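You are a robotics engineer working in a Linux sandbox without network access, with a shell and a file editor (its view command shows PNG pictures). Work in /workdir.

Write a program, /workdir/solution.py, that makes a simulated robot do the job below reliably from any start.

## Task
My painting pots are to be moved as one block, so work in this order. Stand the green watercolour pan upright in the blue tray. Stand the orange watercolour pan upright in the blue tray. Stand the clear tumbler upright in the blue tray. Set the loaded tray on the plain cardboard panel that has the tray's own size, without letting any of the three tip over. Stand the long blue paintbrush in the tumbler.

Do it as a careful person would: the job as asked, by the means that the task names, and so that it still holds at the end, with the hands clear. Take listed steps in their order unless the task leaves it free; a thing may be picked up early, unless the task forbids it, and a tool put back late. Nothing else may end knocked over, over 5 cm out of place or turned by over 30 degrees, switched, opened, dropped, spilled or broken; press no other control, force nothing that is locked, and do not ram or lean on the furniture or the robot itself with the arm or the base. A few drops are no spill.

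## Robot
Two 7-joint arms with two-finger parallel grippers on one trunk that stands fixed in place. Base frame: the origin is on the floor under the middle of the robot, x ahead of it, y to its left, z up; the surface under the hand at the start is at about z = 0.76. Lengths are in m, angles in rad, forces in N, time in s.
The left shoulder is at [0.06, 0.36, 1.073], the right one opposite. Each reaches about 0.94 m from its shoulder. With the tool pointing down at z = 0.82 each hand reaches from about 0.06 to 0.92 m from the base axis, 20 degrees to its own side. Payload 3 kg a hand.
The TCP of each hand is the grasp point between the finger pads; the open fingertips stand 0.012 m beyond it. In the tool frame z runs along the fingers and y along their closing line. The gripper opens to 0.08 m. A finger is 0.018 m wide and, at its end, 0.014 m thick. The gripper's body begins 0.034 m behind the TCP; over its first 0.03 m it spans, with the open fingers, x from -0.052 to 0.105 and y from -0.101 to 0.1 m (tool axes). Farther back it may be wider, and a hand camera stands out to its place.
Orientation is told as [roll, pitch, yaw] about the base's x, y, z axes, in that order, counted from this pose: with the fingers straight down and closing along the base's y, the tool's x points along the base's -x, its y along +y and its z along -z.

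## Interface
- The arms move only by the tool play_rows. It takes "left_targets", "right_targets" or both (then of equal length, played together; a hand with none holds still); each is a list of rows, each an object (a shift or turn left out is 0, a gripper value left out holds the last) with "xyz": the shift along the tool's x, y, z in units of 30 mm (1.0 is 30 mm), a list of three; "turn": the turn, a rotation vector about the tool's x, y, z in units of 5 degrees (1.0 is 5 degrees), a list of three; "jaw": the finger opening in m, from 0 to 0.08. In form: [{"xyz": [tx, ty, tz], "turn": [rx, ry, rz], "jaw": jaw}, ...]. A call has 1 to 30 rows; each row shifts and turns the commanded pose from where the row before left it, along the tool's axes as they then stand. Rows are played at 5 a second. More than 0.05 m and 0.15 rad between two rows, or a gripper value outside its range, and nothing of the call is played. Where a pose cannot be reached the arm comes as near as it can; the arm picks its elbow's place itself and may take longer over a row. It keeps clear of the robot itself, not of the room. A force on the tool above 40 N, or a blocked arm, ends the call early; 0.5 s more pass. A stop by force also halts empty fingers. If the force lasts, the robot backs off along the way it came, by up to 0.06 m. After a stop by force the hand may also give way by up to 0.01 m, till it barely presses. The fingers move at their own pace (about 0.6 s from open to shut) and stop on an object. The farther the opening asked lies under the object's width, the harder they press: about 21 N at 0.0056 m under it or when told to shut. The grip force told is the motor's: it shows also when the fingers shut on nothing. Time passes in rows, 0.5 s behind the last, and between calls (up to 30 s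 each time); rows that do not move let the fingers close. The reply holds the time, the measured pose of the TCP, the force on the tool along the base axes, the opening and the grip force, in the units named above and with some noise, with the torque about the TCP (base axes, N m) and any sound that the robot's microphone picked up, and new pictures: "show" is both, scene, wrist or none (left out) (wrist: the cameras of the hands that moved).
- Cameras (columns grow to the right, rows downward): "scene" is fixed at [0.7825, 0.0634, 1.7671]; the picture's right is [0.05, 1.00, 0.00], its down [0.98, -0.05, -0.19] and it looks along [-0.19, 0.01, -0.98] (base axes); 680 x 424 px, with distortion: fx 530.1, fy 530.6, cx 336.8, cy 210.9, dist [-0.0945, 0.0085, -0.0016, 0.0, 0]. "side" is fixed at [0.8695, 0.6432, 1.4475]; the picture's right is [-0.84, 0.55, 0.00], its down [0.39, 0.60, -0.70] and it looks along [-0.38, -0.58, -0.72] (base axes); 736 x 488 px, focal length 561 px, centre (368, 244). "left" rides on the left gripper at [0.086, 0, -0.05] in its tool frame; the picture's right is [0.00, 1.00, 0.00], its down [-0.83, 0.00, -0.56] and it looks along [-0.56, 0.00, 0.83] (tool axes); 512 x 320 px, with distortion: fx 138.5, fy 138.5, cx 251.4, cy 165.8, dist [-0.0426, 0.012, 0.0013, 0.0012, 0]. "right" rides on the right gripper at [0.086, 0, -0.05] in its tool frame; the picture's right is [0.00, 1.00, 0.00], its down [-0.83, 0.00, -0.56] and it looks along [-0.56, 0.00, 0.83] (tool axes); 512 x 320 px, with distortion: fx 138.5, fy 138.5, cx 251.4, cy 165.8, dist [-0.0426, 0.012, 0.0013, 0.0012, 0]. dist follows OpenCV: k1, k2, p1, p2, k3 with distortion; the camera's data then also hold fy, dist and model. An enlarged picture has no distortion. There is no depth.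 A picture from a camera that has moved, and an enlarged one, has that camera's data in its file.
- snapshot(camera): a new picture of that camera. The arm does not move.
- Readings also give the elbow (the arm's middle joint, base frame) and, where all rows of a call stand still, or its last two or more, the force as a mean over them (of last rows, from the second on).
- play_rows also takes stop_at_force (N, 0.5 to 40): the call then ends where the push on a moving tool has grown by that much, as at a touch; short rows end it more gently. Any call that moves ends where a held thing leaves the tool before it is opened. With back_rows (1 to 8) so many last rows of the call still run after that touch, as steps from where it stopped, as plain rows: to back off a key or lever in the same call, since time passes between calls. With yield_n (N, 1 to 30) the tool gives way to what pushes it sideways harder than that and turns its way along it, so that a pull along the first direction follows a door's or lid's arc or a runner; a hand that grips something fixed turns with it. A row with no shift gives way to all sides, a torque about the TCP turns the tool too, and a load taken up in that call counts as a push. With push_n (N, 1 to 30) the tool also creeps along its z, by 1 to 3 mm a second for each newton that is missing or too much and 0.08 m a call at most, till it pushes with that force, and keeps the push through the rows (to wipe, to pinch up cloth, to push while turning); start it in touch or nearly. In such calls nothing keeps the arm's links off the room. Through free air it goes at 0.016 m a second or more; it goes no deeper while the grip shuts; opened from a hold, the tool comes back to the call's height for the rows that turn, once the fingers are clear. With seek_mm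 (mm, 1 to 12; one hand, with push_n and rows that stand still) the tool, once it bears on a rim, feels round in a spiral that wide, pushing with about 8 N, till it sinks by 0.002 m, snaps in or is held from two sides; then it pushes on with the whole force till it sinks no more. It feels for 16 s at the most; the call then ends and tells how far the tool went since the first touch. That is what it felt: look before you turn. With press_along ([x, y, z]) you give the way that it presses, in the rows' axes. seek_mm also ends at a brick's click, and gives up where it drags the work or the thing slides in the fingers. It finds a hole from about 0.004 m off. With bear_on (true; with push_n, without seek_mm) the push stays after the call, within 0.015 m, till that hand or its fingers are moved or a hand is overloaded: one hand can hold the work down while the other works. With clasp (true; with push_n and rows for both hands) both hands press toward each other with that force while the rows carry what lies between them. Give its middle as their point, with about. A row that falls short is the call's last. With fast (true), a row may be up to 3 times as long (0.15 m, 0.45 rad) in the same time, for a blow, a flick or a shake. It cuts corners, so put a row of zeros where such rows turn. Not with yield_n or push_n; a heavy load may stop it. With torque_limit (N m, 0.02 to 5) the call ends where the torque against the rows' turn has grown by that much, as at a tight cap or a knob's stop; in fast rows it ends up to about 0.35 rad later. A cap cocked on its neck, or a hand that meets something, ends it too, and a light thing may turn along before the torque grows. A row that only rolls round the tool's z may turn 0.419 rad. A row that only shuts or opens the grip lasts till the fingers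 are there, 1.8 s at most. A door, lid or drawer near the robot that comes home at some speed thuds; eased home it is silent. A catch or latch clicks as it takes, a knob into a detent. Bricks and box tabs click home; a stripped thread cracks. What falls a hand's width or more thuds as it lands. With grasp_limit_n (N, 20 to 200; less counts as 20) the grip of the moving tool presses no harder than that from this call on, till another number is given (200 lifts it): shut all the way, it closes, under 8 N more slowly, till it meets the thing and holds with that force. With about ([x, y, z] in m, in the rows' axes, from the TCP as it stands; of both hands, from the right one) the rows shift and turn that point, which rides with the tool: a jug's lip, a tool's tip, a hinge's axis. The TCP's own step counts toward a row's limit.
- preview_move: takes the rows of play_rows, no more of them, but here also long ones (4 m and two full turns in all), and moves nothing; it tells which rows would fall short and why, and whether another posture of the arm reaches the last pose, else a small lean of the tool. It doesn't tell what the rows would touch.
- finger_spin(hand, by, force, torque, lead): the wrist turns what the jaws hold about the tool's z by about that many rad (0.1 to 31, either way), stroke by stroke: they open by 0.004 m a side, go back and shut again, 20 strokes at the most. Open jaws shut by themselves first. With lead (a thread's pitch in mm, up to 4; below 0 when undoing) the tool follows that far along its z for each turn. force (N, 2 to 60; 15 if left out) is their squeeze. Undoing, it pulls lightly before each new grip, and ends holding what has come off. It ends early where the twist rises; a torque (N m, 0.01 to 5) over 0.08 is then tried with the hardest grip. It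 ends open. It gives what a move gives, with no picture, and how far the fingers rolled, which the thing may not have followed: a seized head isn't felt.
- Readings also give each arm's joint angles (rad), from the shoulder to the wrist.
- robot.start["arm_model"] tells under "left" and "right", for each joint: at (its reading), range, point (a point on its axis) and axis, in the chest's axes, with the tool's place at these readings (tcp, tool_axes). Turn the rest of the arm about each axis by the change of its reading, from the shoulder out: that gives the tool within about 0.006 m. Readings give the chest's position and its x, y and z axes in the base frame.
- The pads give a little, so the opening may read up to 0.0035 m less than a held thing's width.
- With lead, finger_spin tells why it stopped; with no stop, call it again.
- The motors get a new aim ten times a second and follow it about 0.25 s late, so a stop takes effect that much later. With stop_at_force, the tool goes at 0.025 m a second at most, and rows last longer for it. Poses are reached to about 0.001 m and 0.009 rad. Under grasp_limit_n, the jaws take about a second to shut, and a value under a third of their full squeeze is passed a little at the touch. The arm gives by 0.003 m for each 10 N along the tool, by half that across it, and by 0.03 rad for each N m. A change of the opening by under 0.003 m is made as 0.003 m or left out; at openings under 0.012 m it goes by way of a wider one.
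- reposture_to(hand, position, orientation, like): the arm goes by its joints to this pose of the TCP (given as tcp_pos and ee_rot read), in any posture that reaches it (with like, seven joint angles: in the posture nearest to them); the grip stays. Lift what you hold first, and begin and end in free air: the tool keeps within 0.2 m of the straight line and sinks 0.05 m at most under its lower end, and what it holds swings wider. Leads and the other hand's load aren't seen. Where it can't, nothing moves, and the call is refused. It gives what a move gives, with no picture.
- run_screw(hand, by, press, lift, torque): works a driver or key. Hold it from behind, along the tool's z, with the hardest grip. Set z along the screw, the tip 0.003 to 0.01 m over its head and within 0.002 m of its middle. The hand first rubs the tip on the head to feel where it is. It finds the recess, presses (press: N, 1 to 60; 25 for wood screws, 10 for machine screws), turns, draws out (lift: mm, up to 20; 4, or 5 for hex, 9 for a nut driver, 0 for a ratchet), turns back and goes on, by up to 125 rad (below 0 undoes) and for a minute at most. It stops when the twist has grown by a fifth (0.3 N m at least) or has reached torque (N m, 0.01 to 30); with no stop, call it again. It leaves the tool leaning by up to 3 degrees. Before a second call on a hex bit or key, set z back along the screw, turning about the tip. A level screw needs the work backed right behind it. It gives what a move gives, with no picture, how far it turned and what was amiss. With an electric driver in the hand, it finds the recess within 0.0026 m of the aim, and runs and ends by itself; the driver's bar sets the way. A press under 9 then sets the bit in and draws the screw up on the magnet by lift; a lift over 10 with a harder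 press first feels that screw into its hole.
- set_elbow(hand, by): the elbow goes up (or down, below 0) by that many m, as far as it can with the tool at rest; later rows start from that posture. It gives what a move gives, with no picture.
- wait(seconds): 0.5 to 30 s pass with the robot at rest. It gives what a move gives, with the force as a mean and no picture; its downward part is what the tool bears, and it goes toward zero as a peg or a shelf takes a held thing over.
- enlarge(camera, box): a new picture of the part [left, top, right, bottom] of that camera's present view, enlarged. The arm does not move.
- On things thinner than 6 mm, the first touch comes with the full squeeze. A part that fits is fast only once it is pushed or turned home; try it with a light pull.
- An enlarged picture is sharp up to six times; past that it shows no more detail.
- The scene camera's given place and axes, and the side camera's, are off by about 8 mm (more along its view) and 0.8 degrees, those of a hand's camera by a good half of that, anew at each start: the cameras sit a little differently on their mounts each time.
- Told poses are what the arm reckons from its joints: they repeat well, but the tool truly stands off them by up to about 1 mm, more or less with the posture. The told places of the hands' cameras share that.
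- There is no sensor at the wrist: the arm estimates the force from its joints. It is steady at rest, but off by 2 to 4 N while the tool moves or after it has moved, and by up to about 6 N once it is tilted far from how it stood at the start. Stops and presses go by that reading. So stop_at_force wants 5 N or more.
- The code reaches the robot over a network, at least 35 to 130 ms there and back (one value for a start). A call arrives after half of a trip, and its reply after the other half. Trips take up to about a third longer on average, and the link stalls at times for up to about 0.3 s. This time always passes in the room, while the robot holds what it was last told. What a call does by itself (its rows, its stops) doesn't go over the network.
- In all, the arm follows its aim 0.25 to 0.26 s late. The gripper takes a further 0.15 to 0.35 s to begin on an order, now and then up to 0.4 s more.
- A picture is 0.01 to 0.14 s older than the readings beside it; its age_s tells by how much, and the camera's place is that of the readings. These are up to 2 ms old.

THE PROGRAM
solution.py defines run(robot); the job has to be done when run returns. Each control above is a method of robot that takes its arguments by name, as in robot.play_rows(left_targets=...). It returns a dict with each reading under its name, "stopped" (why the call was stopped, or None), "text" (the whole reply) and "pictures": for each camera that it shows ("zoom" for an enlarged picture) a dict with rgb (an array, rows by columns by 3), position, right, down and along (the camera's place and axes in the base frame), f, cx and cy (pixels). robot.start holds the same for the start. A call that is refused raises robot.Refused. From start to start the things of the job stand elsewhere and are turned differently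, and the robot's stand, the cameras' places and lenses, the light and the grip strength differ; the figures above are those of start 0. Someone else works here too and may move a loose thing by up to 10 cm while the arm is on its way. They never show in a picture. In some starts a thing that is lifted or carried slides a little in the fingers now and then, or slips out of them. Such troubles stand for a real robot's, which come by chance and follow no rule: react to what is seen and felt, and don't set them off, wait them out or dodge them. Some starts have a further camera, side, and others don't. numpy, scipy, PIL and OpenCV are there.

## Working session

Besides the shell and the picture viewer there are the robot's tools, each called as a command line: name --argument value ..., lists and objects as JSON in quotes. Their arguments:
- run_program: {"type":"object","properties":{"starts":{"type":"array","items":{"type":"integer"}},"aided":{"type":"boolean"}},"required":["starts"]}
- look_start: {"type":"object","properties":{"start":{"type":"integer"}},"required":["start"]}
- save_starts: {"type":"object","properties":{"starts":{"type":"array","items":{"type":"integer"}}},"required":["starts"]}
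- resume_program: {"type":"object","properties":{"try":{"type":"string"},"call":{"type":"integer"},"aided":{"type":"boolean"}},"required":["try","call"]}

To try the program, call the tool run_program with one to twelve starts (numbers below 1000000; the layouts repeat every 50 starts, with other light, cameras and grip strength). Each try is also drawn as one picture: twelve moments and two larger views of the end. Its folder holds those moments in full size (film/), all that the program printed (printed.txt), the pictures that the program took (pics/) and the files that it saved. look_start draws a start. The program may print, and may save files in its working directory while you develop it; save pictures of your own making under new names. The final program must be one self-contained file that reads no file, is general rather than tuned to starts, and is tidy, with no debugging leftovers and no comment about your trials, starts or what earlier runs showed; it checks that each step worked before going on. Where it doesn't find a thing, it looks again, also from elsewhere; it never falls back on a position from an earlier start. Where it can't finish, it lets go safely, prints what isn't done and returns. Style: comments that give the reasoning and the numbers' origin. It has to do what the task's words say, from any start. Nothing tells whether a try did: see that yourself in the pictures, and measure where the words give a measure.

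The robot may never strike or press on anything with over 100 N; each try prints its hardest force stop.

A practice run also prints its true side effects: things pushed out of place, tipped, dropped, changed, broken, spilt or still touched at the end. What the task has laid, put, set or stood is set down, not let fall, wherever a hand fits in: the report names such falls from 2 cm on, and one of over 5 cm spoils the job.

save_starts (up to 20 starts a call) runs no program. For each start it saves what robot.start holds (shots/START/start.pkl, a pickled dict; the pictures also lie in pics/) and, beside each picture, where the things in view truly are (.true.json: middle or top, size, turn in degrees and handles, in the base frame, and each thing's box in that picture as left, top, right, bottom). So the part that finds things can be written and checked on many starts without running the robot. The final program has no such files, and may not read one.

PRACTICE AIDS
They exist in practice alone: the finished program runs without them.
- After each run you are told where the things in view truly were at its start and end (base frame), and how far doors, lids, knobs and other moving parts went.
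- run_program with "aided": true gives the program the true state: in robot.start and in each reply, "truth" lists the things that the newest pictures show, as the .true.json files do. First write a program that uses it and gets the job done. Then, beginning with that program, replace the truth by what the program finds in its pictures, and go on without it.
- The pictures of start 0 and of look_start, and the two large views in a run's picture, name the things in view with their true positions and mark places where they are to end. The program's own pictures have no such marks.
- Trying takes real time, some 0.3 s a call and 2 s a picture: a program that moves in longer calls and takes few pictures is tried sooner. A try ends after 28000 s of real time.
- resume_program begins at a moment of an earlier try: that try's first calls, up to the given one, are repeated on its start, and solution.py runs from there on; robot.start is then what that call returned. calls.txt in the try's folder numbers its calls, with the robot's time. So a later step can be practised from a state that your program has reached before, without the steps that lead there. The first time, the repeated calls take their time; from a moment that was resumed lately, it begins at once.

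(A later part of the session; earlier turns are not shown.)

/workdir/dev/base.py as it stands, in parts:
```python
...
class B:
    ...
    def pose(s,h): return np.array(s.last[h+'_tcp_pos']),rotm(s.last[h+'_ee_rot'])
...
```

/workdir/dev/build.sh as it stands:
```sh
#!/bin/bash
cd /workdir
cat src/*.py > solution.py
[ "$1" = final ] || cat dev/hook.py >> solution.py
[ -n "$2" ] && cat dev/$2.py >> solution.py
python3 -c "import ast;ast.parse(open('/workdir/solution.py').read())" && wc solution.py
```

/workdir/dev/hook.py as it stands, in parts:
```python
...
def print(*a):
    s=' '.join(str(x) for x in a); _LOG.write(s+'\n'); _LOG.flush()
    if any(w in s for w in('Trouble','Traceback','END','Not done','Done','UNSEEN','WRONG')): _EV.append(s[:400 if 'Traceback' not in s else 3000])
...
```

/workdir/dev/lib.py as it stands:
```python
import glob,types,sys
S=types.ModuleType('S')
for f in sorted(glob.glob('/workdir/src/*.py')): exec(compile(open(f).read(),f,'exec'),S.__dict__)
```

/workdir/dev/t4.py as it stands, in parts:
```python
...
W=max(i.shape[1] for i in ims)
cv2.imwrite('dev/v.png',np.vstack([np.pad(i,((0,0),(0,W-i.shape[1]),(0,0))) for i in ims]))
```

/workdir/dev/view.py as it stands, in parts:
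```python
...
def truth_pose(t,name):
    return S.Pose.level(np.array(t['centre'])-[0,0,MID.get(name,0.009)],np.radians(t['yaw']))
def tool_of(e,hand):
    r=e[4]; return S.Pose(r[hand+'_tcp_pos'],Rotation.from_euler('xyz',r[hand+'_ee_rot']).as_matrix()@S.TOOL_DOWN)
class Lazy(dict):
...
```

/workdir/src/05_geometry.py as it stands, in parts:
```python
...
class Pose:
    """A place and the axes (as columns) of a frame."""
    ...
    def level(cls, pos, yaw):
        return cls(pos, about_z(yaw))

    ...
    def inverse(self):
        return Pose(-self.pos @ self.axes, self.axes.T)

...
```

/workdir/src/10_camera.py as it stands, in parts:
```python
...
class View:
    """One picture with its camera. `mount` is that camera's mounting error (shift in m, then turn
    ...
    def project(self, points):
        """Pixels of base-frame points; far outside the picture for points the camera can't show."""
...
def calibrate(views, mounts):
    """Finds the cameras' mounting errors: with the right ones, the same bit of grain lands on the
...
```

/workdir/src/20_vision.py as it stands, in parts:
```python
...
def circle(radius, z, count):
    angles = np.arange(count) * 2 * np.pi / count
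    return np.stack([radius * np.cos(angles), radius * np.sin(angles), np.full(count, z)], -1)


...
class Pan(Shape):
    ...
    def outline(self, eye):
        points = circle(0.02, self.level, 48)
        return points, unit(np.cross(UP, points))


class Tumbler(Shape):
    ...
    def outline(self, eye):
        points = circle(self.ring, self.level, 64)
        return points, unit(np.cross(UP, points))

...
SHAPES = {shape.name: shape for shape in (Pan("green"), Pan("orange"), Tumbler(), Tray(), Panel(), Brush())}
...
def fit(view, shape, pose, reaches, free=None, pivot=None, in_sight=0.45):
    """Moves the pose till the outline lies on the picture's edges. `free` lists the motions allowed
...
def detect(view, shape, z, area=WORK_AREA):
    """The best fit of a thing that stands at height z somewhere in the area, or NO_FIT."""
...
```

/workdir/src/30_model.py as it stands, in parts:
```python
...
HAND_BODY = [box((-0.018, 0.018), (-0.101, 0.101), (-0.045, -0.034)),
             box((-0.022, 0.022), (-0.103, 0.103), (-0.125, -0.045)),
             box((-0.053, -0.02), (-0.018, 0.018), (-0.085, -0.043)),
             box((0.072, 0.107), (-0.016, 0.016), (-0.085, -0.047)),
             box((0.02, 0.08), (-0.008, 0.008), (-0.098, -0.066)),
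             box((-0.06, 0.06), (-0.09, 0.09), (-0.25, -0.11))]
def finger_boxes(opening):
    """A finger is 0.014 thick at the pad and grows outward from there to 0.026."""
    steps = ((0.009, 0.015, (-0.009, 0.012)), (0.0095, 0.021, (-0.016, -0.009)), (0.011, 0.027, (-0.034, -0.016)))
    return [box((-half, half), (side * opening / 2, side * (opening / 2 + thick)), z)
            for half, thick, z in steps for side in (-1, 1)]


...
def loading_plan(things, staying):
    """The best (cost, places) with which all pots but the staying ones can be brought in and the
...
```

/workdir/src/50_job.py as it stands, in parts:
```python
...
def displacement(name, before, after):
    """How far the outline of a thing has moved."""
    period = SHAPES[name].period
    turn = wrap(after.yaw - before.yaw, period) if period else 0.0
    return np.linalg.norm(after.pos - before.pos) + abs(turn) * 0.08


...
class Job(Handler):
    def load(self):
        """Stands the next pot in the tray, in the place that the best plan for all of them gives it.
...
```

```bash
cd /workdir; ls runs/027_start47/pics; cat runs/027_start47/pics/003_left.json; echo; cat src/10_camera.py; cat dev/view.py
```

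```text
000_left.json
000_left.png
000_right.json
000_right.png
000_scene.json
000_scene.png
000_side.json
000_side.png
004_left.json
004_left.png
006_left.json
006_left.png
009_left.json
009_left.png
013_right.json
013_right.png
015_right.json
015_right.png
018_right.json
018_right.png

# ----------------------------------------------------------------------------------------------
# Cameras
# ----------------------------------------------------------------------------------------------

class View:
    """One picture with its camera. `mount` is that camera's mounting error (shift in m, then turn
    in rad, both in the camera's own axes); it is shared by all pictures of the camera. `solids` has
    the pose and the boxes of whatever may stand in the line of sight, by name."""

    def __init__(self, picture, camera, mount, solids):
        self.camera, self.solids = camera, solids
        self.rgb = np.asarray(picture["rgb"], np.float32)
        self.focal = np.array([picture["f"], picture.get("fy", picture["f"])], float)
        self.centre = np.array([picture["cx"], picture["cy"]], float) + PIXEL_OFFSET
        self.dist = np.array(picture["dist"] if picture.get("dist") is not None else [0.0] * 5, float)
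        self.told_pos = np.array(picture["position"], float)
        self.told_axes = np.array([picture["right"], picture["down"], picture["along"]], float)
        self.set_mount(mount)
        self.maps = {}

    def set_mount(self, mount):
        self.pos = self.told_pos + mount[:3] @ self.told_axes
        self.axes = Rotation.from_rotvec(mount[3:]).as_matrix() @ self.told_axes

    def project(self, points):
        """Pixels of base-frame points; far outside the picture for points the camera can't show."""
        local = (np.asarray(points, float) - self.pos) @ self.axes.T
        depth = np.maximum(local[..., 2], 1e-4)
        x, y = local[..., 0] / depth, local[..., 1] / depth
        r2 = x * x + y * y
        # Beyond the picture's corners the distortion polynomial folds back into the picture.
        corner = np.maximum(np.abs(self.centre), np.abs(self.rgb.shape[1::-1] - self.centre))
        outside = (r2 > 1.5 * np.sum((corner / self.focal) ** 2)) | (local[..., 2] < 1e-3)
        k1, k2, p1, p2, k3 = self.dist
        gain = 1 + r2 * (k1 + r2 * (k2 + r2 * k3))
        bent = np.stack([x * gain + 2 * p1 * x * y + p2 * (r2 + 2 * x * x),
                         y * gain + 2 * p2 * x * y + p1 * (r2 + 2 * y * y)], -1)
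        return np.where(outside[..., None], -1e4, self.centre + self.focal * bent)

    def inside(self, pixels, margin=1):
        height, width = self.rgb.shape[:2]
        u, v = pixels[..., 0], pixels[..., 1]
        return (u >= margin) & (u < width - 1 - margin) & (v >= margin) & (v < height - 1 - margin)

    def sample(self, image, points):
        """Values of an image of this view at base-frame points, and which of them it shows."""
        pixels = self.project(points).astype(np.float32)
        flat = pixels.reshape(-1, pixels.shape[-2], 2)
        values = cv2.remap(image, flat[..., 0], flat[..., 1], cv2.INTER_LINEAR,
                           borderMode=cv2.BORDER_REPLICATE)
        return values.reshape(pixels.shape[:-1] + image.shape[2:]), self.inside(pixels)

    def hides(self, points, ignoring):
        """Which points lie behind a solid, other than the one of that name."""
        hidden = np.zeros(points.shape[:-1], bool)
        for name, (pose, boxes) in self.solids.items():
            eye = pose.inverse()(self.pos)
            rays = pose.inverse()(points) - eye + 1e-12
            for centre, half in boxes if name != ignoring else ():
                first, second = (centre - half - eye) / rays, (centre + half - eye) / rays
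                enter, leave = np.minimum(first, second).max(-1), np.maximum(first, second).min(-1)
                hidden |= (0 < enter) & (enter < np.minimum(leave, 1))
        return hidden

    def footprint(self, points):
        """Metres per pixel at these points, across the line of sight."""
        return np.linalg.norm(np.asarray(points) - self.pos, axis=-1) / self.focal[0]


def grid(x_range, y_range, z, step):
    """Points of a level plane; axis 0 runs along x and axis 1 along y."""
    x, y = np.meshgrid(np.arange(*x_range, step), np.arange(*y_range, step), indexing="ij")
    return np.stack([x, y, np.full_like(x, z)], -1)


def grain_map(view, points):
    """The table's grain, seen from straight above, and where the view shows bare table.
    Only bare table is used: whatever lies on it is higher and would bring parallax."""
    rgb, shown = view.sample(view.rgb, points)
    rays = points - view.pos
    shown &= -rays[..., 2] > 0.5 * np.linalg.norm(rays, axis=-1)
    bare = shown & (view.sample(colour_map(view, "table"), points)[0] > 0.5)
    bare = cv2.erode(bare.astype(np.uint8), np.ones((5, 5), np.uint8)).astype(np.float32)
    light = np.log(rgb.sum(-1) + 20) * bare

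    def mean(sigma):
        return cv2.GaussianBlur(light, (0, 0), sigma) / (cv2.GaussianBlur(bare, (0, 0), sigma) + 1e-3)

    # The band pass drops the sensor's noise and the arms' soft shadows.
    return (mean(1.0) - mean(5.0)) * bare, bare


def match_grain(first, second, reach):
    """Grid cells of patches in the first grain map, and of the same patches in the second."""
    (grain_a, bare_a), (grain_b, bare_b) = first, second
    half, edge = 16, 16 + reach
    cover = cv2.blur(bare_a * bare_b, (2 * half + 1, 2 * half + 1))
    found = []
    for i in range(edge, cover.shape[0] - edge, half):
        for j in range(edge, cover.shape[1] - edge, half):
            if cover[i, j] < 0.8:
                continue
            match = cv2.matchTemplate(grain_b[i - edge:i + edge + 1, j - edge:j + edge + 1],
                                      grain_a[i - half:i + half + 1, j - half:j + half + 1],
                                      cv2.TM_CCOEFF_NORMED)
            a, b = np.unravel_index(match.argmax(), match.shape)
            if match[a, b] > 0.55 and 0 < a < 2 * reach and 0 < b < 2 * reach:
                found.append([i, j, i + a - reach + peak_offset(match[a - 1:a + 2, b]),
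                              j + b - reach + peak_offset(match[a, b - 1:b + 2])])
    return np.reshape(found, (-1, 2, 2))


def peak_offset(three):
    """Where the parabola through three neighbouring values has its top."""
    return 0.5 * (three[0] - three[2]) / min(three[0] - 2 * three[1] + three[2], -1e-9)


def calibrate(views, mounts):
    """Finds the cameras' mounting errors: with the right ones, the same bit of grain lands on the
    same spot of the table in every view. The hands' known poses fix the scale and the place.
    Returns how many patches agree to 1.5 mm for each camera."""
    step = 0.0015
    points = grid(*WORK_AREA, TABLE_Z, step)
    cameras = sorted({view.camera for view in views})
    # The stated errors: 8 mm and 0.8 degrees for fixed cameras, a good half for a hand's.
    spread = np.concatenate([np.repeat([0.008, 0.014], 3) * (0.6 if camera in HANDS else 1.0)
                             for camera in cameras])
    errors = np.concatenate([mounts[camera] for camera in cameras])

    def use(values):
        for view in views:
            view.set_mount(values.reshape(-1, 6)[cameras.index(view.camera)])

    def on_table(view, directions):
        rays = directions @ view.axes
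        return view.pos[:2] + rays[:, :2] * (TABLE_Z - view.pos[2]) / rays[:, 2:]

    def gaps(pairs):
        return [on_table(a, to_a) - on_table(b, to_b) for a, to_a, b, to_b in pairs]

    def residuals(values, pairs):
        use(values)
        return np.concatenate([gap.ravel() / 0.001 for gap in gaps(pairs)] + [values / spread])

    pairs = []
    for reach, tolerance in ((28, 3.0), (10, 1.0), (4, 0.6)):
        maps = [grain_map(view, points) for view in views]
        pairs = []
        for (a, map_a), (b, map_b) in itertools.combinations(zip(views, maps), 2):
            if a.camera in HANDS or b.camera in HANDS:
                cells = match_grain(map_a, map_b, reach)
                spots = points[0, 0] + step * np.pad(cells, ((0, 0), (0, 0), (0, 1)))
                pairs.append((a, (spots[:, 0] - a.pos) @ a.axes.T, b, (spots[:, 1] - b.pos) @ b.axes.T))
        errors = least_squares(residuals, errors, args=(pairs,), x_scale=spread, loss="cauchy",
                               f_scale=tolerance, max_nfev=25).x
        use(errors)
    agreeing = dict.fromkeys(cameras, 0)
    for (a, _, b, _), gap in zip(pairs, gaps(pairs)):
        for camera in {a.camera, b.camera}:
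            agreeing[camera] += int(np.sum(np.linalg.norm(gap, axis=1) < 0.0015))
    mounts.update(zip(cameras, errors.reshape(-1, 6)))
    return agreeing

import sys,pickle,glob; sys.path.insert(0,'/workdir/dev')
from lib import S; from mont import mont; import numpy as np, cv2
from scipy.spatial.transform import Rotation
np.set_printoptions(precision=2,suppress=True,linewidth=160)
def load(run):
    d=glob.glob(f'/workdir/runs/{run}')[0]
    return pickle.load(open(d+'/log.pkl','rb'))
MID={'tumbler':0.0425,'tray':0.015,'brush':0.005,'panel':0.0015}
def truth_pose(t,name):
    return S.Pose.level(np.array(t['centre'])-[0,0,MID.get(name,0.009)],np.radians(t['yaw']))
def tool_of(e,hand):
    r=e[4]; return S.Pose(r[hand+'_tcp_pos'],Rotation.from_euler('xyz',r[hand+'_ee_rot']).as_matrix()@S.TOOL_DOWN)
class Lazy(dict):
    def __init__(s,log,m): super().__init__({e[0] if e[0] else e[1]:e for e in log}); s.m=m
    def __getitem__(s,k):
        e=dict.__getitem__(s,k); v=S.View(e[2],e[1],s.m[e[1]],{})
        v.solids=S.solids({n:S.Pose(*p) for n,p in e[5].get('things',{}).items()})
        if e[1] in S.HANDS: v.solids['hand']=(tool_of(e,e[1]),S.HAND_BODY[:2]+S.finger_boxes(e[4][e[1]+'_finger_gap']))
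        return v,e
    def entry(s,k): return dict.__getitem__(s,k)
def views(run): return Lazy(*load(run))
def draw(v,poses,scale=1,col=(0,255,0)):
    im=np.ascontiguousarray(v.rgb[...,::-1].astype(np.uint8))
    for n,p in poses.items():
        for u in v.project(p(S.SHAPES[n].outline(p.inverse()(v.pos))[0])):
            if abs(u).max()<2000: cv2.circle(im,(int(round(u[0])),int(round(u[1]))),0,col,-1)
    return im
def draw_edges(v,name,pose,label='',reach=0.002):
    im=draw(v,{}); E=S.trace_edges(v,S.SHAPES[name],pose,reach)
    miss=np.abs(np.sum((pose(E.outline)-E.found)*E.across,-1))<np.maximum(0.0011,0.8*E.pixel)
    for u,w,c,s,m in zip(v.project(E.found),v.project(pose(E.outline)),E.clear,E.shown,miss):
        if not c: u=w
        if abs(u).max()<2000: cv2.circle(im,(int(round(u[0])),int(round(u[1]))),1,(0,255,0) if c and m else (0,255,255) if c else (255,0,255) if s else (255,80,0),-1)
    cv2.putText(im,label,(4,14),0,0.5,(255,255,0),1); return im
if __name__=='__main__':
    ims=[]; cache={}
    for a in sys.argv[2:]:
        run,ks=a.split(':'); V=cache.setdefault(run,views(run))
        keys=[]
        for k in ks.split(','):
            keys+=list(range(int(k.split('-')[0]),int(k.split('-')[1])+1)) if '-' in k else [int(k) if k.isdigit() else k]
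        for k in keys:
            if k not in V: continue
            v,e=V[k]
            im=draw(v,{n:S.Pose(*p) for n,p in e[5].get('things',{}).items()})
            cv2.putText(im,f'{run[-7:]}:{k} {v.camera}',(4,14),0,0.5,(255,255,0),1); ims.append(im)
    mont(ims,int(sys.argv[1]),512)cat: runs/027_start47/pics/003_left.json: No such file or directory
```

```bash
cd /workdir; cat src/20_vision.py
```

```text
# ----------------------------------------------------------------------------------------------
# Finding things: a coarse template search on a level plane, then a fit of the thing's outline
# ----------------------------------------------------------------------------------------------

def ramp(values, low, high):
    return np.clip((values - low) / (high - low), 0, 1)


def colour_map(view, kind):
    """Per-pixel measures. They are ratios of the colour channels, so light and shade drop out.
    As logarithms, red/green is about 0.75 for the table, 0.55 for orange paint, 0.25 for cardboard
    and -0.3 for green paint; green/blue is 0.45, 0.85, 0.45 and 1.0; blue/red is -1.2 for the
    table and above 0 for the tray and the brush's handle."""
    if kind not in view.maps:
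        r, g, b = np.moveaxis(np.log(cv2.GaussianBlur(view.rgb, (0, 0), 0.6) + 5), -1, 0)
        red, yellow, blue = r - g, g - b, b - r
        view.maps[kind] = {
            "table": lambda: ramp(red, 0.38, 0.52) * ramp(red - yellow, -0.08, 0.08),
            "green": lambda: ramp(-red, 0.0, 0.1) * ramp(yellow, 0.2, 0.4),
            "orange": lambda: ramp(red, -0.02, 0.06) * ramp(yellow - red, -0.2, -0.05) * ramp(-blue, 0.25, 0.45),
            "cardboard": lambda: ramp(-red, -0.55, -0.42) * ramp(-blue, 0.0, 0.1) * ramp(g, 3.7, 4.1),
            "blue": lambda: ramp(blue, -0.3, -0.05),
            "bluish": lambda: ramp(blue, -0.8, -0.1) * ramp(-yellow, -0.3, -0.1),
            "blueness": lambda: blue,
            "yellowness": lambda: yellow,
            "brightness": lambda: g,
            "darkness": lambda: -r,
        }[kind]().astype(np.float32)
    return view.maps[kind]


def circle(radius, z, count):
    angles = np.arange(count) * 2 * np.pi / count
    return np.stack([radius * np.cos(angles), radius * np.sin(angles), np.full(count, z)], -1)


def rectangle(half, corner, z):
    """Points about 6 mm apart on the straight parts of a rectangle's sides, with their normals."""
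    points, normals = [], []
    for axis, sign in itertools.product((0, 1), (-1, 1)):
        reach = half[1 - axis] - corner
        for along in np.linspace(-reach, reach, int(reach / 0.003)):
            points.append(np.insert([along, z], axis, sign * half[axis]))
            normals.append(sign * np.eye(3)[axis])
    return np.array(points), np.array(normals)


class Shape:
    """What a thing looks like. Its frame has the origin in the middle of its foot and z up.
    `outline(eye)` gives points on its edges, and their directions counterclockwise round it."""
    period = 0.0        # of its turn about z; 0 for a round thing
    line_width = 0.0    # its outline is a step, or else a line that wide
    bleed = 0.0         # pixels by which blur moves that step inward
    tolerance = 0.0011  # how far from the outline an edge may lie
    least = 0.65        # share of the outline that has to show where the place isn't known
    cell, turn_step = 0.0025, np.radians(7.5)    # of the template search

    def coarse_map(self, view, points):
        return view.sample(colour_map(view, self.colour), points)

    def bands(self, x, y):
        """Where the coarse map is to be high, and where low."""
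        distance = box_distance(np.stack([x, y], -1), self.half, self.corner)
        return distance < -self.slack, (distance > self.slack) & (distance < self.slack + 0.01)

    def strength(self, line, lag):
        """How clear an edge is at each sample of the lines, which run outward across the outline."""
        return line[:, :-2 * lag] - line[:, 2 * lag:]

    def guesses(self, pose):
        """The poses to fit from, for a match of the template."""
        return [pose]

    def probes(self):
        """Points that have to show the thing's own colour."""
        return circle(0.5 * self.half[1], self.level, 16)

    def has_colour(self, view, pose):
        points = pose(self.probes())
        values, shown = view.sample(colour_map(view, self.colour), points)
        shown &= ~view.hides(points, self.name)
        return shown.any() and values[shown].mean() > 0.5


class Pan(Shape):
    """Known by its disc of paint, which is far yellower than the white rim round it."""
    half, corner, slack, level = (PAN_RADIUS,) * 2, PAN_RADIUS, 0.004, PAN_HEIGHT - 0.0005
    edge, contrast, size = "yellowness", 0.1, 0.03
    least, bleed = 0.7, 0.8

    def __init__(self, colour):
        self.colour, self.name = colour, colour + " pan"

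    def outline(self, eye):
        points = circle(0.02, self.level, 48)
        return points, unit(np.cross(UP, points))


class Tumbler(Shape):
    """The glass is clear but for its rim, which shows as a dark ring."""
    name, level, line_width, ring = "tumbler", TUMBLER_HEIGHT, 0.0026, 0.0311
    edge, contrast, size, cell = "darkness", 0.07, 0.05, 0.0015
    least, tolerance = 0.7, 0.0015

    def outline(self, eye):
        points = circle(self.ring, self.level, 64)
        return points, unit(np.cross(UP, points))

    def strength(self, line, lag):
        # The closing fills in the thin highlight that runs along the rim when it is seen from above.
        filled = cv2.morphologyEx(line, cv2.MORPH_CLOSE, np.ones((1, lag // 4 * 2 + 1), np.uint8))
        return cv2.blur(filled, (lag // 3 * 2 + 1, 1))[:, lag:-lag] - np.maximum(line[:, :-2 * lag], line[:, 2 * lag:])

    def coarse_map(self, view, points):
        dark, shown = view.sample(colour_map(view, "darkness"), points)
        thin = cv2.morphologyEx(dark, cv2.MORPH_TOPHAT, np.ones((5, 5), np.uint8))
        return ramp(thin, 0.03, 0.2).astype(np.float32), shown

    def bands(self, x, y):
        distance = np.abs(np.hypot(x, y) - self.ring)
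        return distance < 0.0012, (distance > 0.004) & (distance < 0.008)

    def has_colour(self, view, pose):
        return True


class Tray(Shape):
    """Known by its blue silhouette: the rim on the far sides and the foot on the near ones."""
    name, half, corner, slack, level = "tray", TRAY_HALF, 0.01, 0.008, TRAY_HEIGHT / 2
    colour, edge, contrast, size, period = "blue", "blueness", 0.3, 0.1, np.pi
    tolerance = 0.0018

    def outline(self, eye):
        # The rim is rounded, so its silhouette lies a little below its top.
        points, normals = rectangle(np.add(self.half, 0.0004), 0.012, TRAY_HEIGHT - 0.0017)
        points[np.sum((eye - points) * normals, -1) > 0, 2] = 0.0015
        return points, np.cross(UP, normals)

    def probes(self):
        # The rim, which stays in sight when the tray is full.
        return rectangle(np.subtract(self.half, 0.002), 0.012, TRAY_HEIGHT - 0.001)[0]


class Panel(Shape):
    name, half, corner, slack, level = "panel", TRAY_HALF, 0.0, 0.004, PANEL_HEIGHT
    colour, edge, contrast, size, period = "cardboard", "brightness", 0.15, 0.1, np.pi
    least = 0.7

    def outline(self, eye):
        points, normals = rectangle(self.half, 0.004, self.level)
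        return points, np.cross(UP, normals)

    def probes(self):
        return rectangle(np.subtract(self.half, 0.005), 0.004, self.level)[0]


class Brush(Shape):
    """Known by its tapered blue handle; its x runs toward the bristles."""
    name, level, turn_step, ferrule = "brush", BRUSH_RADIUS, np.radians(5), 0.0525
    colour, edge, contrast, size, period = "bluish", "blueness", 0.25, 0.125, 2 * np.pi
    profile = ((-0.111, -0.08, -0.05, -0.02, 0.025, 0.0525),        # along the handle
               (0.0012, 0.0025, 0.0035, 0.0043, 0.0047, 0.0039))    # its radius there

    def on_axis(self, x):
        return np.outer(x, [1.0, 0, 0]) + self.level * UP

    def outline(self, eye):
        """Both sides, the tail's end and the ferrule's border. The taper is too slight to tell the
        place along the handle, so the sides count as parallel."""
        x = np.linspace(-0.106, 0.048, 24)
        radius = np.interp(x, *self.profile)[:, None]
        # A round handle's silhouette lies across the line of sight.
        ahead = np.array([1.0, 0, 0])
        side = unit(np.cross(eye - self.level * UP, ahead))
        spread = np.linspace(-1, 1, 6)[:, None] * side
        points = [self.on_axis(x) + radius * side, self.on_axis(x) - radius * side,
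                  self.on_axis([-0.1105]) + 0.0005 * spread,
                  self.on_axis([self.ferrule]) + 0.0036 * np.cross(ahead, side) + 0.0015 * spread]
        return np.vstack(points), np.repeat([-ahead, ahead, -side, side], [len(part) for part in points], 0)

    def bands(self, x, y):
        """The thick part of the handle, centred: which end is which is left to the fit."""
        along, on_axis = np.abs(x) < 0.06, np.abs(y) < 0.003
        beside = along & (np.abs(np.abs(y) - 0.011) < 0.002)
        return along & on_axis, beside | (on_axis & (np.abs(np.abs(x) - 0.105) < 0.015))

    def guesses(self, pose):
        return [pose @ Pose.level([0, 0, 0], turn) @ Pose.level([shift, 0, 0], 0)
                for turn in (0, np.pi) for shift in (0.0, 0.018, 0.036)]

    def has_colour(self, view, pose):
        """Besides the blue, ferrule and bristles have to lie at the head, and the tail be bluer."""
        x = np.linspace(0.06, 0.102, 12)
        table, shown = view.sample(colour_map(view, "table"), pose(self.on_axis(x)))
        head, tail = (view.sample(colour_map(view, "blueness"), pose(self.on_axis(end * x)))[0] for end in (1, -1))
        return (super().has_colour(view, pose) and shown.any() and table[shown].mean() < 0.6
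                and tail.mean() > head[shown].mean() + 0.1)

    def probes(self):
        return self.on_axis(np.linspace(-0.07, 0.045, 16))

    def border(self, view, pose):
        """How far toward the bristles the blue ends from where it should, and how sharply. Seen from
        the holding hand the tail mirrors the room, but this border stays plain."""
        x = np.arange(-0.025, 0.025, 0.00025)
        lines = self.on_axis(self.ferrule + x) + 0.0036 * UP + np.linspace(-0.002, 0.002, 5)[:, None, None] * [0, 1, 0]
        blue = np.median(view.sample(colour_map(view, "blueness"), pose(lines))[0], 0)
        drop = np.convolve(blue, np.repeat([-1, 1], 16) / 16, "valid")
        return x[drop.argmax() + 16], drop.max()


SHAPES = {shape.name: shape for shape in (Pan("green"), Pan("orange"), Tumbler(), Tray(), Panel(), Brush())}

# The outline in the thing's frame; for each point of it a point on the line of sight to the edge
# that was found, the way across that edge, the metres per pixel there, and two flags.
Edges = collections.namedtuple("Edges", "outline tangents found across pixel shown clear")


def trace_edges(view, shape, pose, reach):
    """Looks across the expected outline, `reach` m to both sides, for the thing's edge."""
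    outline, tangents = shape.outline(pose.inverse()(view.pos))
    points, along = pose(outline), tangents @ pose.axes.T
    across = unit(np.cross(points - view.pos, along))
    pixels = view.project(points)
    shown = view.inside(pixels, 2) & ~view.hides(points, shape.name)
    pixel = 1e-4 / np.maximum(np.linalg.norm(view.project(points + 1e-4 * across) - pixels, axis=1), 1e-3)
    usual = np.median(pixel[shown]) if shown.any() else 0.001
    step = max(0.33 * usual, 0.00015)
    span = int(np.ceil(max(reach, 1.5 * usual) / step))
    lag = int(round(max(shape.line_width, 0.0007, usual * (2.0 if shape.line_width else 1.4)) / step))
    offsets = np.arange(-span - lag, span + lag + 1) * step
    line = view.sample(colour_map(view, shape.edge), points[:, None] + offsets[:, None] * across[:, None])[0]
    strength = shape.strength(cv2.GaussianBlur(line, (2 * lag + 1, 1), min(lag / 4, max(1.2, usual / step / 2))), lag)
    # Of several clear edges the one nearest to the expected place wins; then we climb to its top.
    best = np.argmax(strength * (1 - 0.5 * np.linspace(-1, 1, 2 * span + 1) ** 2), axis=1)
    rows = np.arange(len(best))
    for _ in range(lag):
        options = np.clip([best, best + 1, best - 1], 0, 2 * span)
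        best = options[np.argmax(strength[rows, options], 0), rows]
    found = points + ((best - span) * step + shape.bleed * pixel)[:, None] * across
    return Edges(outline, tangents, found, unit(np.cross(found - view.pos, along)), pixel, shown,
                 shown & (strength[rows, best] > shape.contrast))


# The share is that of the visible outline which lies on an edge. A fit isn't firm if it rests on
# parallel edges alone: it then has kept the place along them that it began with.
Fit = collections.namedtuple("Fit", "pose share firm")
NO_FIT = Fit(None, 0.0, False)
share_of = operator.attrgetter("share")


def fit(view, shape, pose, reaches, free=None, pivot=None, in_sight=0.45):
    """Moves the pose till the outline lies on the picture's edges. `free` lists the motions allowed
    (shift, and turn about the pivot, in base axes); by default those of a thing on a level surface.
    If less than `in_sight` of the outline shows, what is lacking counts as missed."""
    free = np.eye(6)[[0, 1, 5] if shape.period else [0, 1]] if free is None else np.asarray(free)
    pivot = pose.pos if pivot is None else pivot
    for reach in reaches:
        edges = trace_edges(view, shape, pose, reach)
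        if edges.clear.mean() < in_sight / 3:
            return Fit(pose, 0.0, False)
        tolerance = np.maximum(shape.tolerance, 0.8 * edges.pixel)

        def misses():
            return np.sum((pose(edges.outline) - edges.found) * edges.across, -1)

        for softness in (reach, reach / 2, reach / 4, 0.0):
            moves = free[:, None, :3] + np.cross(free[:, None, 3:], pose(edges.outline) - pivot)
            slopes = np.sum(moves * edges.across, -1).T
            weights = edges.clear / (1 + (misses() / np.maximum(tolerance, softness)) ** 2) ** 2
            # A slight damping leaves alone what the visible edges don't determine.
            damping = np.diag(4e-3 * np.sum(moves[:, edges.clear] ** 2, (1, 2)))
            motion = -np.linalg.solve(slopes.T @ (slopes * weights[:, None]) + damping,
                                      slopes.T @ (weights * misses())) @ free
            turn = Rotation.from_rotvec(motion[3:]).as_matrix()
            pose = Pose(pivot + turn @ (pose.pos - pivot) + motion[:3], turn @ pose.axes)
    hits = edges.clear & (np.abs(misses()) < tolerance)
    directions = edges.tangents[hits, :2]
    return Fit(pose, hits.sum() / max(edges.shown.sum(), in_sight * len(hits)),
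               np.linalg.eigvalsh(directions.T @ directions)[0] > 2.5)


def candidates(view, shape, z, area, count):
    """The best places and turns of the shape's template, for a foot at height z."""
    pad = shape.size + 0.02
    points = grid(*[(low - pad, high + pad) for low, high in area], z + shape.level, shape.cell)
    values, shown = shape.coarse_map(view, points)
    # From afar or at a flat angle, anything may look like the thing.
    steep = unit(view.pos - points)[..., 2]
    values = values * (shown & (steep > 0.4) & (view.footprint(points) < 0.0035 * steep ** 0.5))
    cells = int(pad / shape.cell)
    x, y = np.mgrid[-cells:cells + 1, -cells:cells + 1] * shape.cell
    best, best_yaw = np.full(values.shape, -1.0, np.float32), np.zeros(values.shape)
    for yaw in np.arange(0, np.pi, shape.turn_step) if shape.period else [0.0]:
        high, low = shape.bands(x * np.cos(yaw) + y * np.sin(yaw), y * np.cos(yaw) - x * np.sin(yaw))
        score = cv2.filter2D(values, -1, (high / high.sum() - low / low.sum()).astype(np.float32),
                             borderType=cv2.BORDER_CONSTANT)
        best_yaw[score > best] = yaw
        best = np.maximum(best, score)
    best[:cells] = best[-cells:] = best[:, :cells] = best[:, -cells:] = -1
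    poses = []
    for _ in range(count):
        i, j = np.unravel_index(best.argmax(), best.shape)
        if best[i, j] < 0.2:
            break
        poses.append(Pose.level([*points[i, j, :2], z], best_yaw[i, j]))
        cv2.circle(best, (int(j), int(i)), int(0.025 / shape.cell), -1, -1)
    return poses


def detect(view, shape, z, area=WORK_AREA):
    """The best fit of a thing that stands at height z somewhere in the area, or NO_FIT."""
    best = NO_FIT
    wide = 0.014 if shape.period else 0.005
    for pose in candidates(view, shape, z, area, 5):
        for start in shape.guesses(pose):
            found = fit(view, shape, start, (wide, wide / 2, 0.003, 0.002))
            if found.firm and found.share >= max(shape.least, best.share) and shape.has_colour(view, found.pose):
                best = found
    return best


def table_beside(view, shape, pose):
    """The share of the visible outline that has bare table 4 mm outside it."""
    outline, tangents = shape.outline(pose.inverse()(view.pos))
    beside = pose(outline + 0.004 * np.cross(tangents, UP))
    table, shown = view.sample(colour_map(view, "table"), beside)
    shown &= ~view.hides(pose(outline), shape.name) & ~view.hides(beside, shape.name)
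    return np.sum(table[shown] > 0.5) / max(shown.sum(), 1)


def detect_covered(view, shape, pose):
    """The best fit within some 0.05 m of the pose of a thing that shows only in part, or NO_FIT. What
    shows has to stand out against the table, since the floor beyond its edge looks like cardboard.
    Of fits that explain the picture equally well, the nearest wins."""
    shifts = np.linspace(-0.04, 0.04, 5)
    fits = [fit(view, shape, pose @ Pose.level([x, y, 0], turn), (0.014, 0.007, 0.003, 0.002), in_sight=0.2)
            for x, y, turn in itertools.product(shifts, shifts, (-0.1, 0.1))]
    return max((found for found in fits if found.firm and found.share > 0.8
                and shape.has_colour(view, found.pose) and table_beside(view, shape, found.pose) > 0.7),
               key=lambda found: found.share - 2 * np.linalg.norm(found.pose.pos - pose.pos), default=NO_FIT)
```

```bash
cd /workdir; cat runs/027_start47/pics/004_left.json; echo; cat runs/027_start47/pics/000_scene.json; echo; cat > dev/t33.py <<'E'
import sys,glob,json,os; sys.path.insert(0,'dev')
from lib import S
import numpy as np, cv2
np.set_printoptions(precision=4,suppress=True,linewidth=160)
def pic(f):
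    j=json.load(open(f[:-4]+'.json')); j['rgb']=cv2.imread(f)[...,::-1]; return j
def survey_views(run,count=10):
    fs=sorted(glob.glob(f'runs/{run}/pics/*.png'))
    n0=sum(os.path.basename(f).startswith('000') for f in fs); fs=fs[:n0+6]
    mounts={os.path.basename(f)[4:-4]:np.zeros(6) for f in fs}
    views=[S.View(pic(f),os.path.basename(f)[4:-4],mounts[os.path.basename(f)[4:-4]],{}) for f in fs]
    print(S.calibrate(views,mounts))
    return fs,views,mounts
if __name__=='__main__':
    fs,views,mounts=survey_views(sys.argv[1])
    for name in S.THINGS:
        print(name)
        for f,v in list(zip(fs,views))[::-1]:
            d=S.detect(v,S.SHAPES[name],S.TABLE_Z)
            if d.pose: print('   ',os.path.basename(f),round(d.share,2),d.pose.pos,round(np.degrees(d.pose.yaw),1))
E
python3 dev/t33.py 027_start47
```

```text
{"position": [0.5533, 0.2085, 1.0211], "right": [-0.8417, 0.5399, 0.0029], "down": [0.4481, 0.6957, 0.5616], "along": [0.3012, 0.4739, -0.8275], "f": 138.5, "cx": 251.4, "cy": 165.8, "fy": 138.5, "dist": [-0.0426, 0.012, 0.0013, 0.0012, 0], "model": "radial", "age_s": 0.045}
{"position": [0.8278, -0.0225, 1.885], "right": [-0.137, 0.9906, 0.0], "down": [0.961, 0.1329, -0.2425], "along": [-0.2402, -0.0332, -0.9702], "f": 499.4, "cx": 336.8, "cy": 210.9, "fy": 499.9, "dist": [-0.0945, 0.0085, -0.0016, 0.0, 0], "model": "radial", "age_s": 0.022}
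{'left': 2559, 'right': 2195, 'scene': 1156, 'side': 1093}
green pan
    009_left.png 1.0 [0.648  0.2294 0.76  ] 0.0
    006_left.png 1.0 [0.6479 0.2291 0.76  ] 0.0
    004_left.png 1.0 [0.6479 0.2296 0.76  ] 0.0
    000_side.png 1.0 [0.6479 0.229  0.76  ] 0.0
    000_scene.png 1.0 [0.648 0.229 0.76 ] 0.0
    000_left.png 1.0 [0.6477 0.2291 0.76  ] 0.0
orange pan
    006_left.png 1.0 [0.7062 0.366  0.76  ] 0.0
    004_left.png 1.0 [0.7059 0.3657 0.76  ] 0.0
    000_side.png 1.0 [0.7059 0.3657 0.76  ] 0.0
    000_scene.png 1.0 [0.706  0.3655 0.76  ] 0.0
tumbler
    018_right.png 0.77 [ 0.7022 -0.244   0.76  ] 0.0
    000_side.png 0.74 [ 0.9097 -0.5247  0.76  ] 0.0
tray
    018_right.png 0.76 [0.6808 0.0795 0.76  ] 111.1
    009_left.png 0.92 [0.6807 0.0727 0.76  ] 109.7
    006_left.png 0.94 [0.6823 0.071  0.76  ] 110.6
    004_left.png 1.0 [0.6823 0.0735 0.76  ] 111.1
    000_side.png 1.0 [0.68   0.0751 0.76  ] 110.9
    000_scene.png 1.0 [0.6806 0.0764 0.76  ] 110.3
    000_left.png 0.98 [0.6822 0.0753 0.76  ] 110.9
panel
    015_right.png 0.73 [ 0.6619 -0.527   0.76  ] 74.5
    000_side.png 0.8 [ 0.6618 -0.526   0.76  ] 74.1
    000_scene.png 1.0 [ 0.6608 -0.5287  0.76  ] 74.0
brush
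    018_right.png 0.7 [ 0.5781 -0.1831  0.76  ] 80.4
    015_right.png 0.88 [ 0.577  -0.1874  0.76  ] 79.7
    013_right.png 0.73 [ 0.5768 -0.188   0.76  ] 79.9
    000_side.png 0.87 [ 0.5775 -0.1863  0.76  ] 81.2
    000_scene.png 0.83 [ 0.5771 -0.1869  0.76  ] 81.1
```

```bash
cd /workdir; dev/build.sh dev; cat > dev/t34.py <<'E'
import sys; sys.path.insert(0,'dev')
from t33 import *
fs,views,mounts=survey_views('027_start47')
v=views[[os.path.basename(f) for f in fs].index('000_side.png')]
im=np.ascontiguousarray(v.rgb[...,::-1].astype(np.uint8))
im=cv2.resize(im,None,fx=2,fy=2,interpolation=cv2.INTER_CUBIC)
for p,c in (([0.9097,-0.5247,.76],(0,0,255)),([0.704,-0.244,.76],(0,255,0))):
    for u in v.project(S.Pose.level(p,0)(S.SHAPES['tumbler'].outline(0)[0]))[::2]: cv2.circle(im,(int(2*u[0]+1),int(2*u[1]+1)),0,c,-1)
cv2.imwrite('dev/v.png',im)
E
python3 dev/t34.py
```

```text
 1941 12094 99633 solution.py
{'left': 2559, 'right': 2195, 'scene': 1156, 'side': 1093}
```

run_program --starts '[47]' --aided true

```text
start 47: the program ran to its end; ended at 295 s after 189 calls; force stops 0; side effects: none; picture: runs/028_start47/film.png
truly, at the start (base frame, m): green watercolour pan middle [0.648, 0.23, 0.769], turned 176.0 degrees; parts tray top [0.681, 0.076, 0.764], turned 111.0 degrees; orange watercolour pan middle [0.706, 0.367, 0.769], turned 96.0 degrees; tumbler middle [0.704, -0.244, 0.802], turned 137.0 degrees; parts tray middle [0.681, 0.076, 0.775], turned 111.0 degrees; cardboard panel top [0.662, -0.53, 0.763], turned 74.0 degrees; art brush middle [0.578, -0.186, 0.765], turned 80.0 degrees; water glass top [0.704, -0.244, 0.772], turned 137.0 degrees; cardboard panel middle [0.662, -0.53, 0.761], turned 74.0 degrees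; cardboard cash card middle [0.8, 0.235, 0.761], turned -95.0 degrees; cardboard cash card middle [0.815, 0.125, 0.761], turned -82.0 degrees; cardboard trimming middle [0.785, 0.005, 0.761], turned -102.0 degrees; glue rod middle [0.827, -0.345, 0.763], turned -92.0 degrees; cardboard trimming middle [0.82, 0.035, 0.761], turned -55.0 degrees; short craft stick middle [0.855, -0.265, 0.761], turned 0.0 degrees; glue rod middle [0.829, -0.37, 0.763], turned -89.0 degrees
truly, at the end (base frame, m): green watercolour pan middle [0.673, -0.484, 0.776], turned 138.0 degrees; parts tray top [0.663, -0.53, 0.767], turned 74.0 degrees; orange watercolour pan middle [0.686, -0.53, 0.776], turned 62.0 degrees; tumbler middle [0.642, -0.56, 0.809], turned 103.0 degrees; parts tray middle [0.663, -0.53, 0.778], turned 74.0 degrees; cardboard panel top [0.662, -0.53, 0.763], turned 74.0 degrees; art brush middle [0.635, -0.597, 0.873], turned -102.0 degrees; water glass top [0.642, -0.56, 0.779], turned 103.0 degrees; cardboard panel middle [0.662, -0.53, 0.761], turned 74.0 degrees
truly, parts that move: front note roller turns from 0 (shut) to 360 (open) degrees: 0 at the start, 0 to 0 on the way, 0 at the end; springy stick end turns from 0 (shut) to 12 (open) degrees: -0 at the start, -0 to -0 on the way, -0 at the end; confirm push button slides from 0 (shut) to 2 (open) mm: -0 at the start, -0 to -0 on the way, -0 at the end; glue gun switch slides from 0 (shut) to 7 (open) mm: -0 at the start, -0 to -0 on the way, -0 at the end
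Done.
END calls 189 pics 79 clock 295.3 cpu 28
```

View /workdir/dev/v.png

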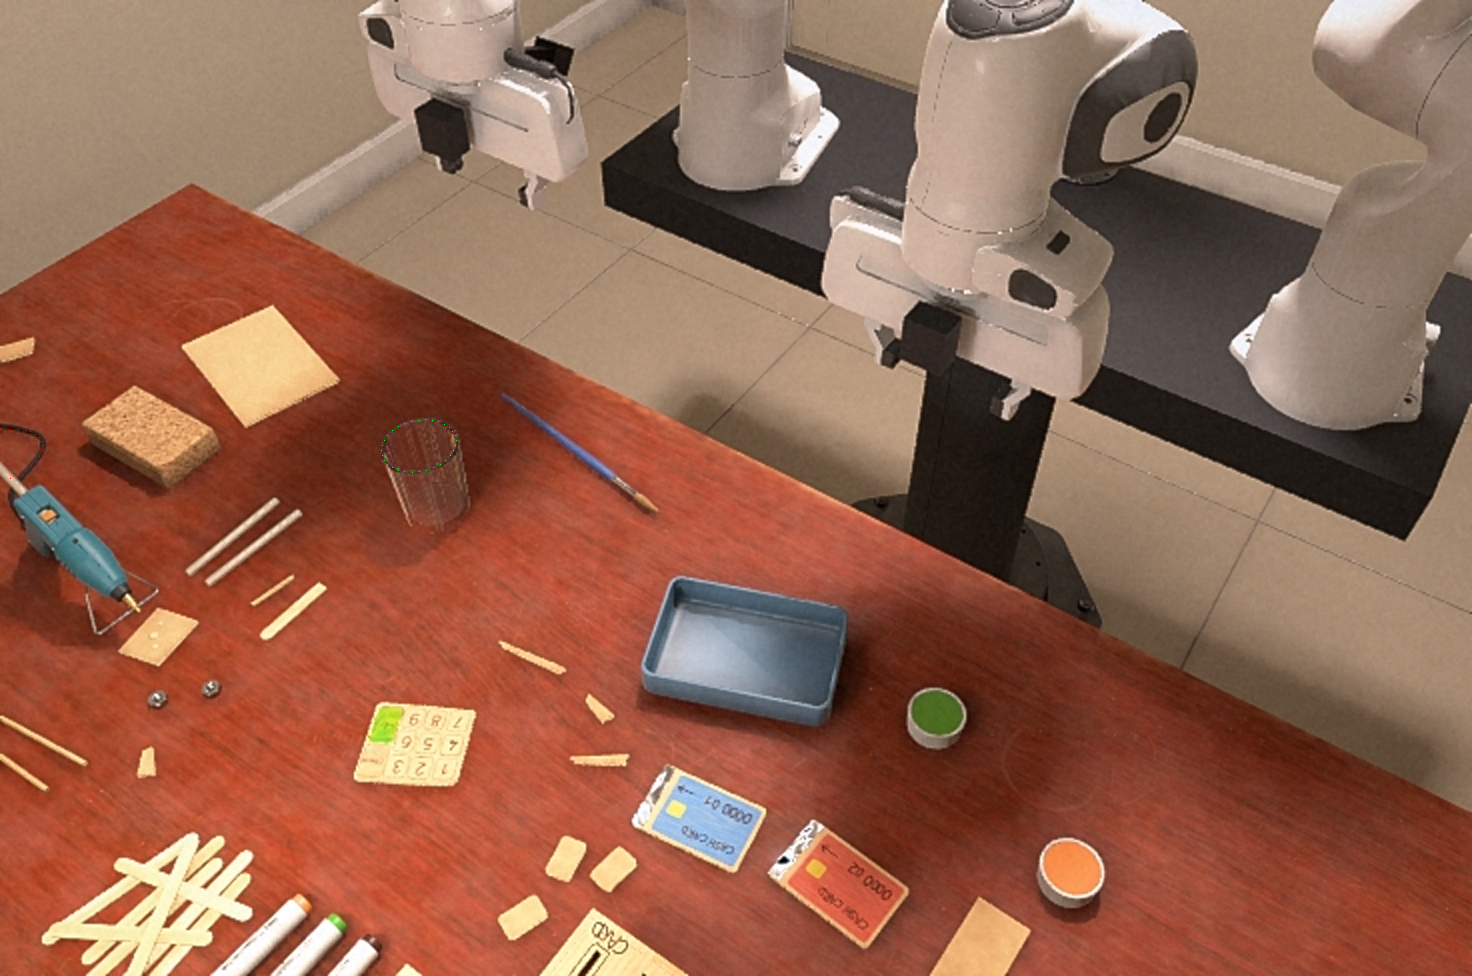

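```bash
cd /workdir; dev/build.sh final; grep survey runs/028_start47/dev.txt; cat > dev/t35.py <<'E'
import sys; sys.path.insert(0,'dev')
from t33 import *
from view import load, tool_of
log,_=load('028_start47')
fs=sorted(glob.glob('runs/027_start47/pics/*.png'))
first={os.path.basename(f)[4:-4]:f for f in fs[:4]}
ents=log[:10]; files=[first[e[1]] for e in ents[:4]]+fs[4:]
mounts={c:np.zeros(6) for c in first}; lens={}
views=[]
for e,f in zip(ents,files):
    p=dict(e[2],rgb=pic(f)['rgb']); sol={}
    assert np.abs(np.array(p['position'])-pic(f)['position']).max()<0.002
    if e[1] in S.HANDS:
        t=tool_of(e,e[1]); lens.setdefault(e[1],t.inverse()(p['position'])); p['position']=t(lens[e[1]])
        sol['hand']=(t,S.HAND_BODY[:2]+S.finger_boxes(e[4][e[1]+'_finger_gap']))
    views.append(S.View(p,e[1],mounts[e[1]],sol))
print(S.calibrate(views,mounts))
for f,v in list(zip(files,views))[::-1]:
    d=S.detect(v,S.SHAPES['tumbler'],S.TABLE_Z)
    print(os.path.basename(f),d.pose and (round(d.share,3),d.pose.pos),[round(S.fit(v,S.SHAPES['tumbler'],S.Pose.level(p,0),S.FINE).share,2) for p in ([.704,-.244,.76],[0.9097,-0.5247,.76])])
P=S.Pose.level; r=np.radians
th={'green pan':P([.648,.23,.76],0),'orange pan':P([.706,.367,.76],0),'tumbler':P([0.9097,-0.5247,.76],0),'tray':P([.681,.076,.76],r(111)),'panel':P([.662,-.53,.76],r(74)),'brush':P([.578,-.186,.76],r(80))}
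print('plan with the cord as tumbler',S.loading_plan(th,()))
E
python3 dev/t35.py
```

```text
 1825 11586 92577 solution.py
Now surveying the table
   [14] t=28.5 survey {'green pan': 'err [-0.2 -1. ]', 'orange pan': 'err [-0.1 -1.2]', 'tumbler': 'err [-1.5  0.7]', 'tray': 'err [-0.2  4.2] 0.1deg', 'panel': 'err [-0.5  2.3] 0.1deg', 'brush': 'err [-0.3 -0.7] -0.2deg'}
{'left': 1253, 'right': 944, 'scene': 666, 'side': 630}
018_right.png (np.float64(0.75), array([ 0.7 , -0.24,  0.76])) [np.float64(0.75), 0.0]
015_right.png None [np.float64(0.62), 0.0]
013_right.png None [np.float64(0.55), np.float64(0.28)]
009_left.png None [np.float64(0.5), 0.0]
006_left.png None [np.float64(0.25), 0.0]
004_left.png None [0.0, 0.0]
000_side.png (np.float64(0.742), array([ 0.91, -0.52,  0.76])) [np.float64(0.19), np.float64(0.74)]
000_left.png None [np.float64(0.3), np.float64(0.22)]
000_right.png None [np.float64(0.41), 0.0]
000_scene.png None [0.0, 0.0]
plan with the cord as tumbler (inf, None)
```

```bash
cd /workdir; nproc; cat > dev/t36.py <<'E'
import os; os.environ['OMP_NUM_THREADS']='1'; os.environ['OPENBLAS_NUM_THREADS']='1'
import sys,glob,pickle; sys.path.insert(0,'/workdir/dev')
from view import *
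from multiprocessing import Pool
cv2.setNumThreads(1)
def one(d):
    run=os.path.basename(d)
    try: log,m=load(run)
    except Exception: return []
    n0=sum(e[0]==0 for e in log); ents=log[:n0+6]
    if len(ents)<n0+6: return []
    V=Lazy(ents,m); vs=[V[k][0] for k in V.keys()]
    out=[]
    for name in S.THINGS:
        ts=[e[3][name] for e in ents if name in e[3]]
        if not ts: continue
        t=truth_pose(ts[0],name); sh=S.SHAPES[name]
        for i,v in enumerate(vs):
            f=S.detect(v,sh,S.TABLE_Z)
            if f.pose:
                others=[S.fit(o,sh,f.pose,S.FINE) for o in vs if o is not v]
                out.append((run,name,i,f.share,S.displacement(name,t,f.pose),sorted([o.share for o in others])[::-1][:3],f.pose.pos))
    return out
if __name__=='__main__':
    ds=[d for d in sorted(glob.glob('/workdir/runs/01[7-9]_*')+glob.glob('/workdir/runs/02[1-58]_*')) if os.path.exists(d+'/log.pkl')]
    print(len(ds))
    with Pool(os.cpu_count()) as p: R=sum(p.map(one,ds,1),[])
    pickle.dump(R,open('/workdir/dev/t36.pkl','wb'))
E
time timeout 570 python3 dev/t36.py
```

```text
2
91
real	9m30.019s
user	0m0.555s
sys	0m0.081s
```

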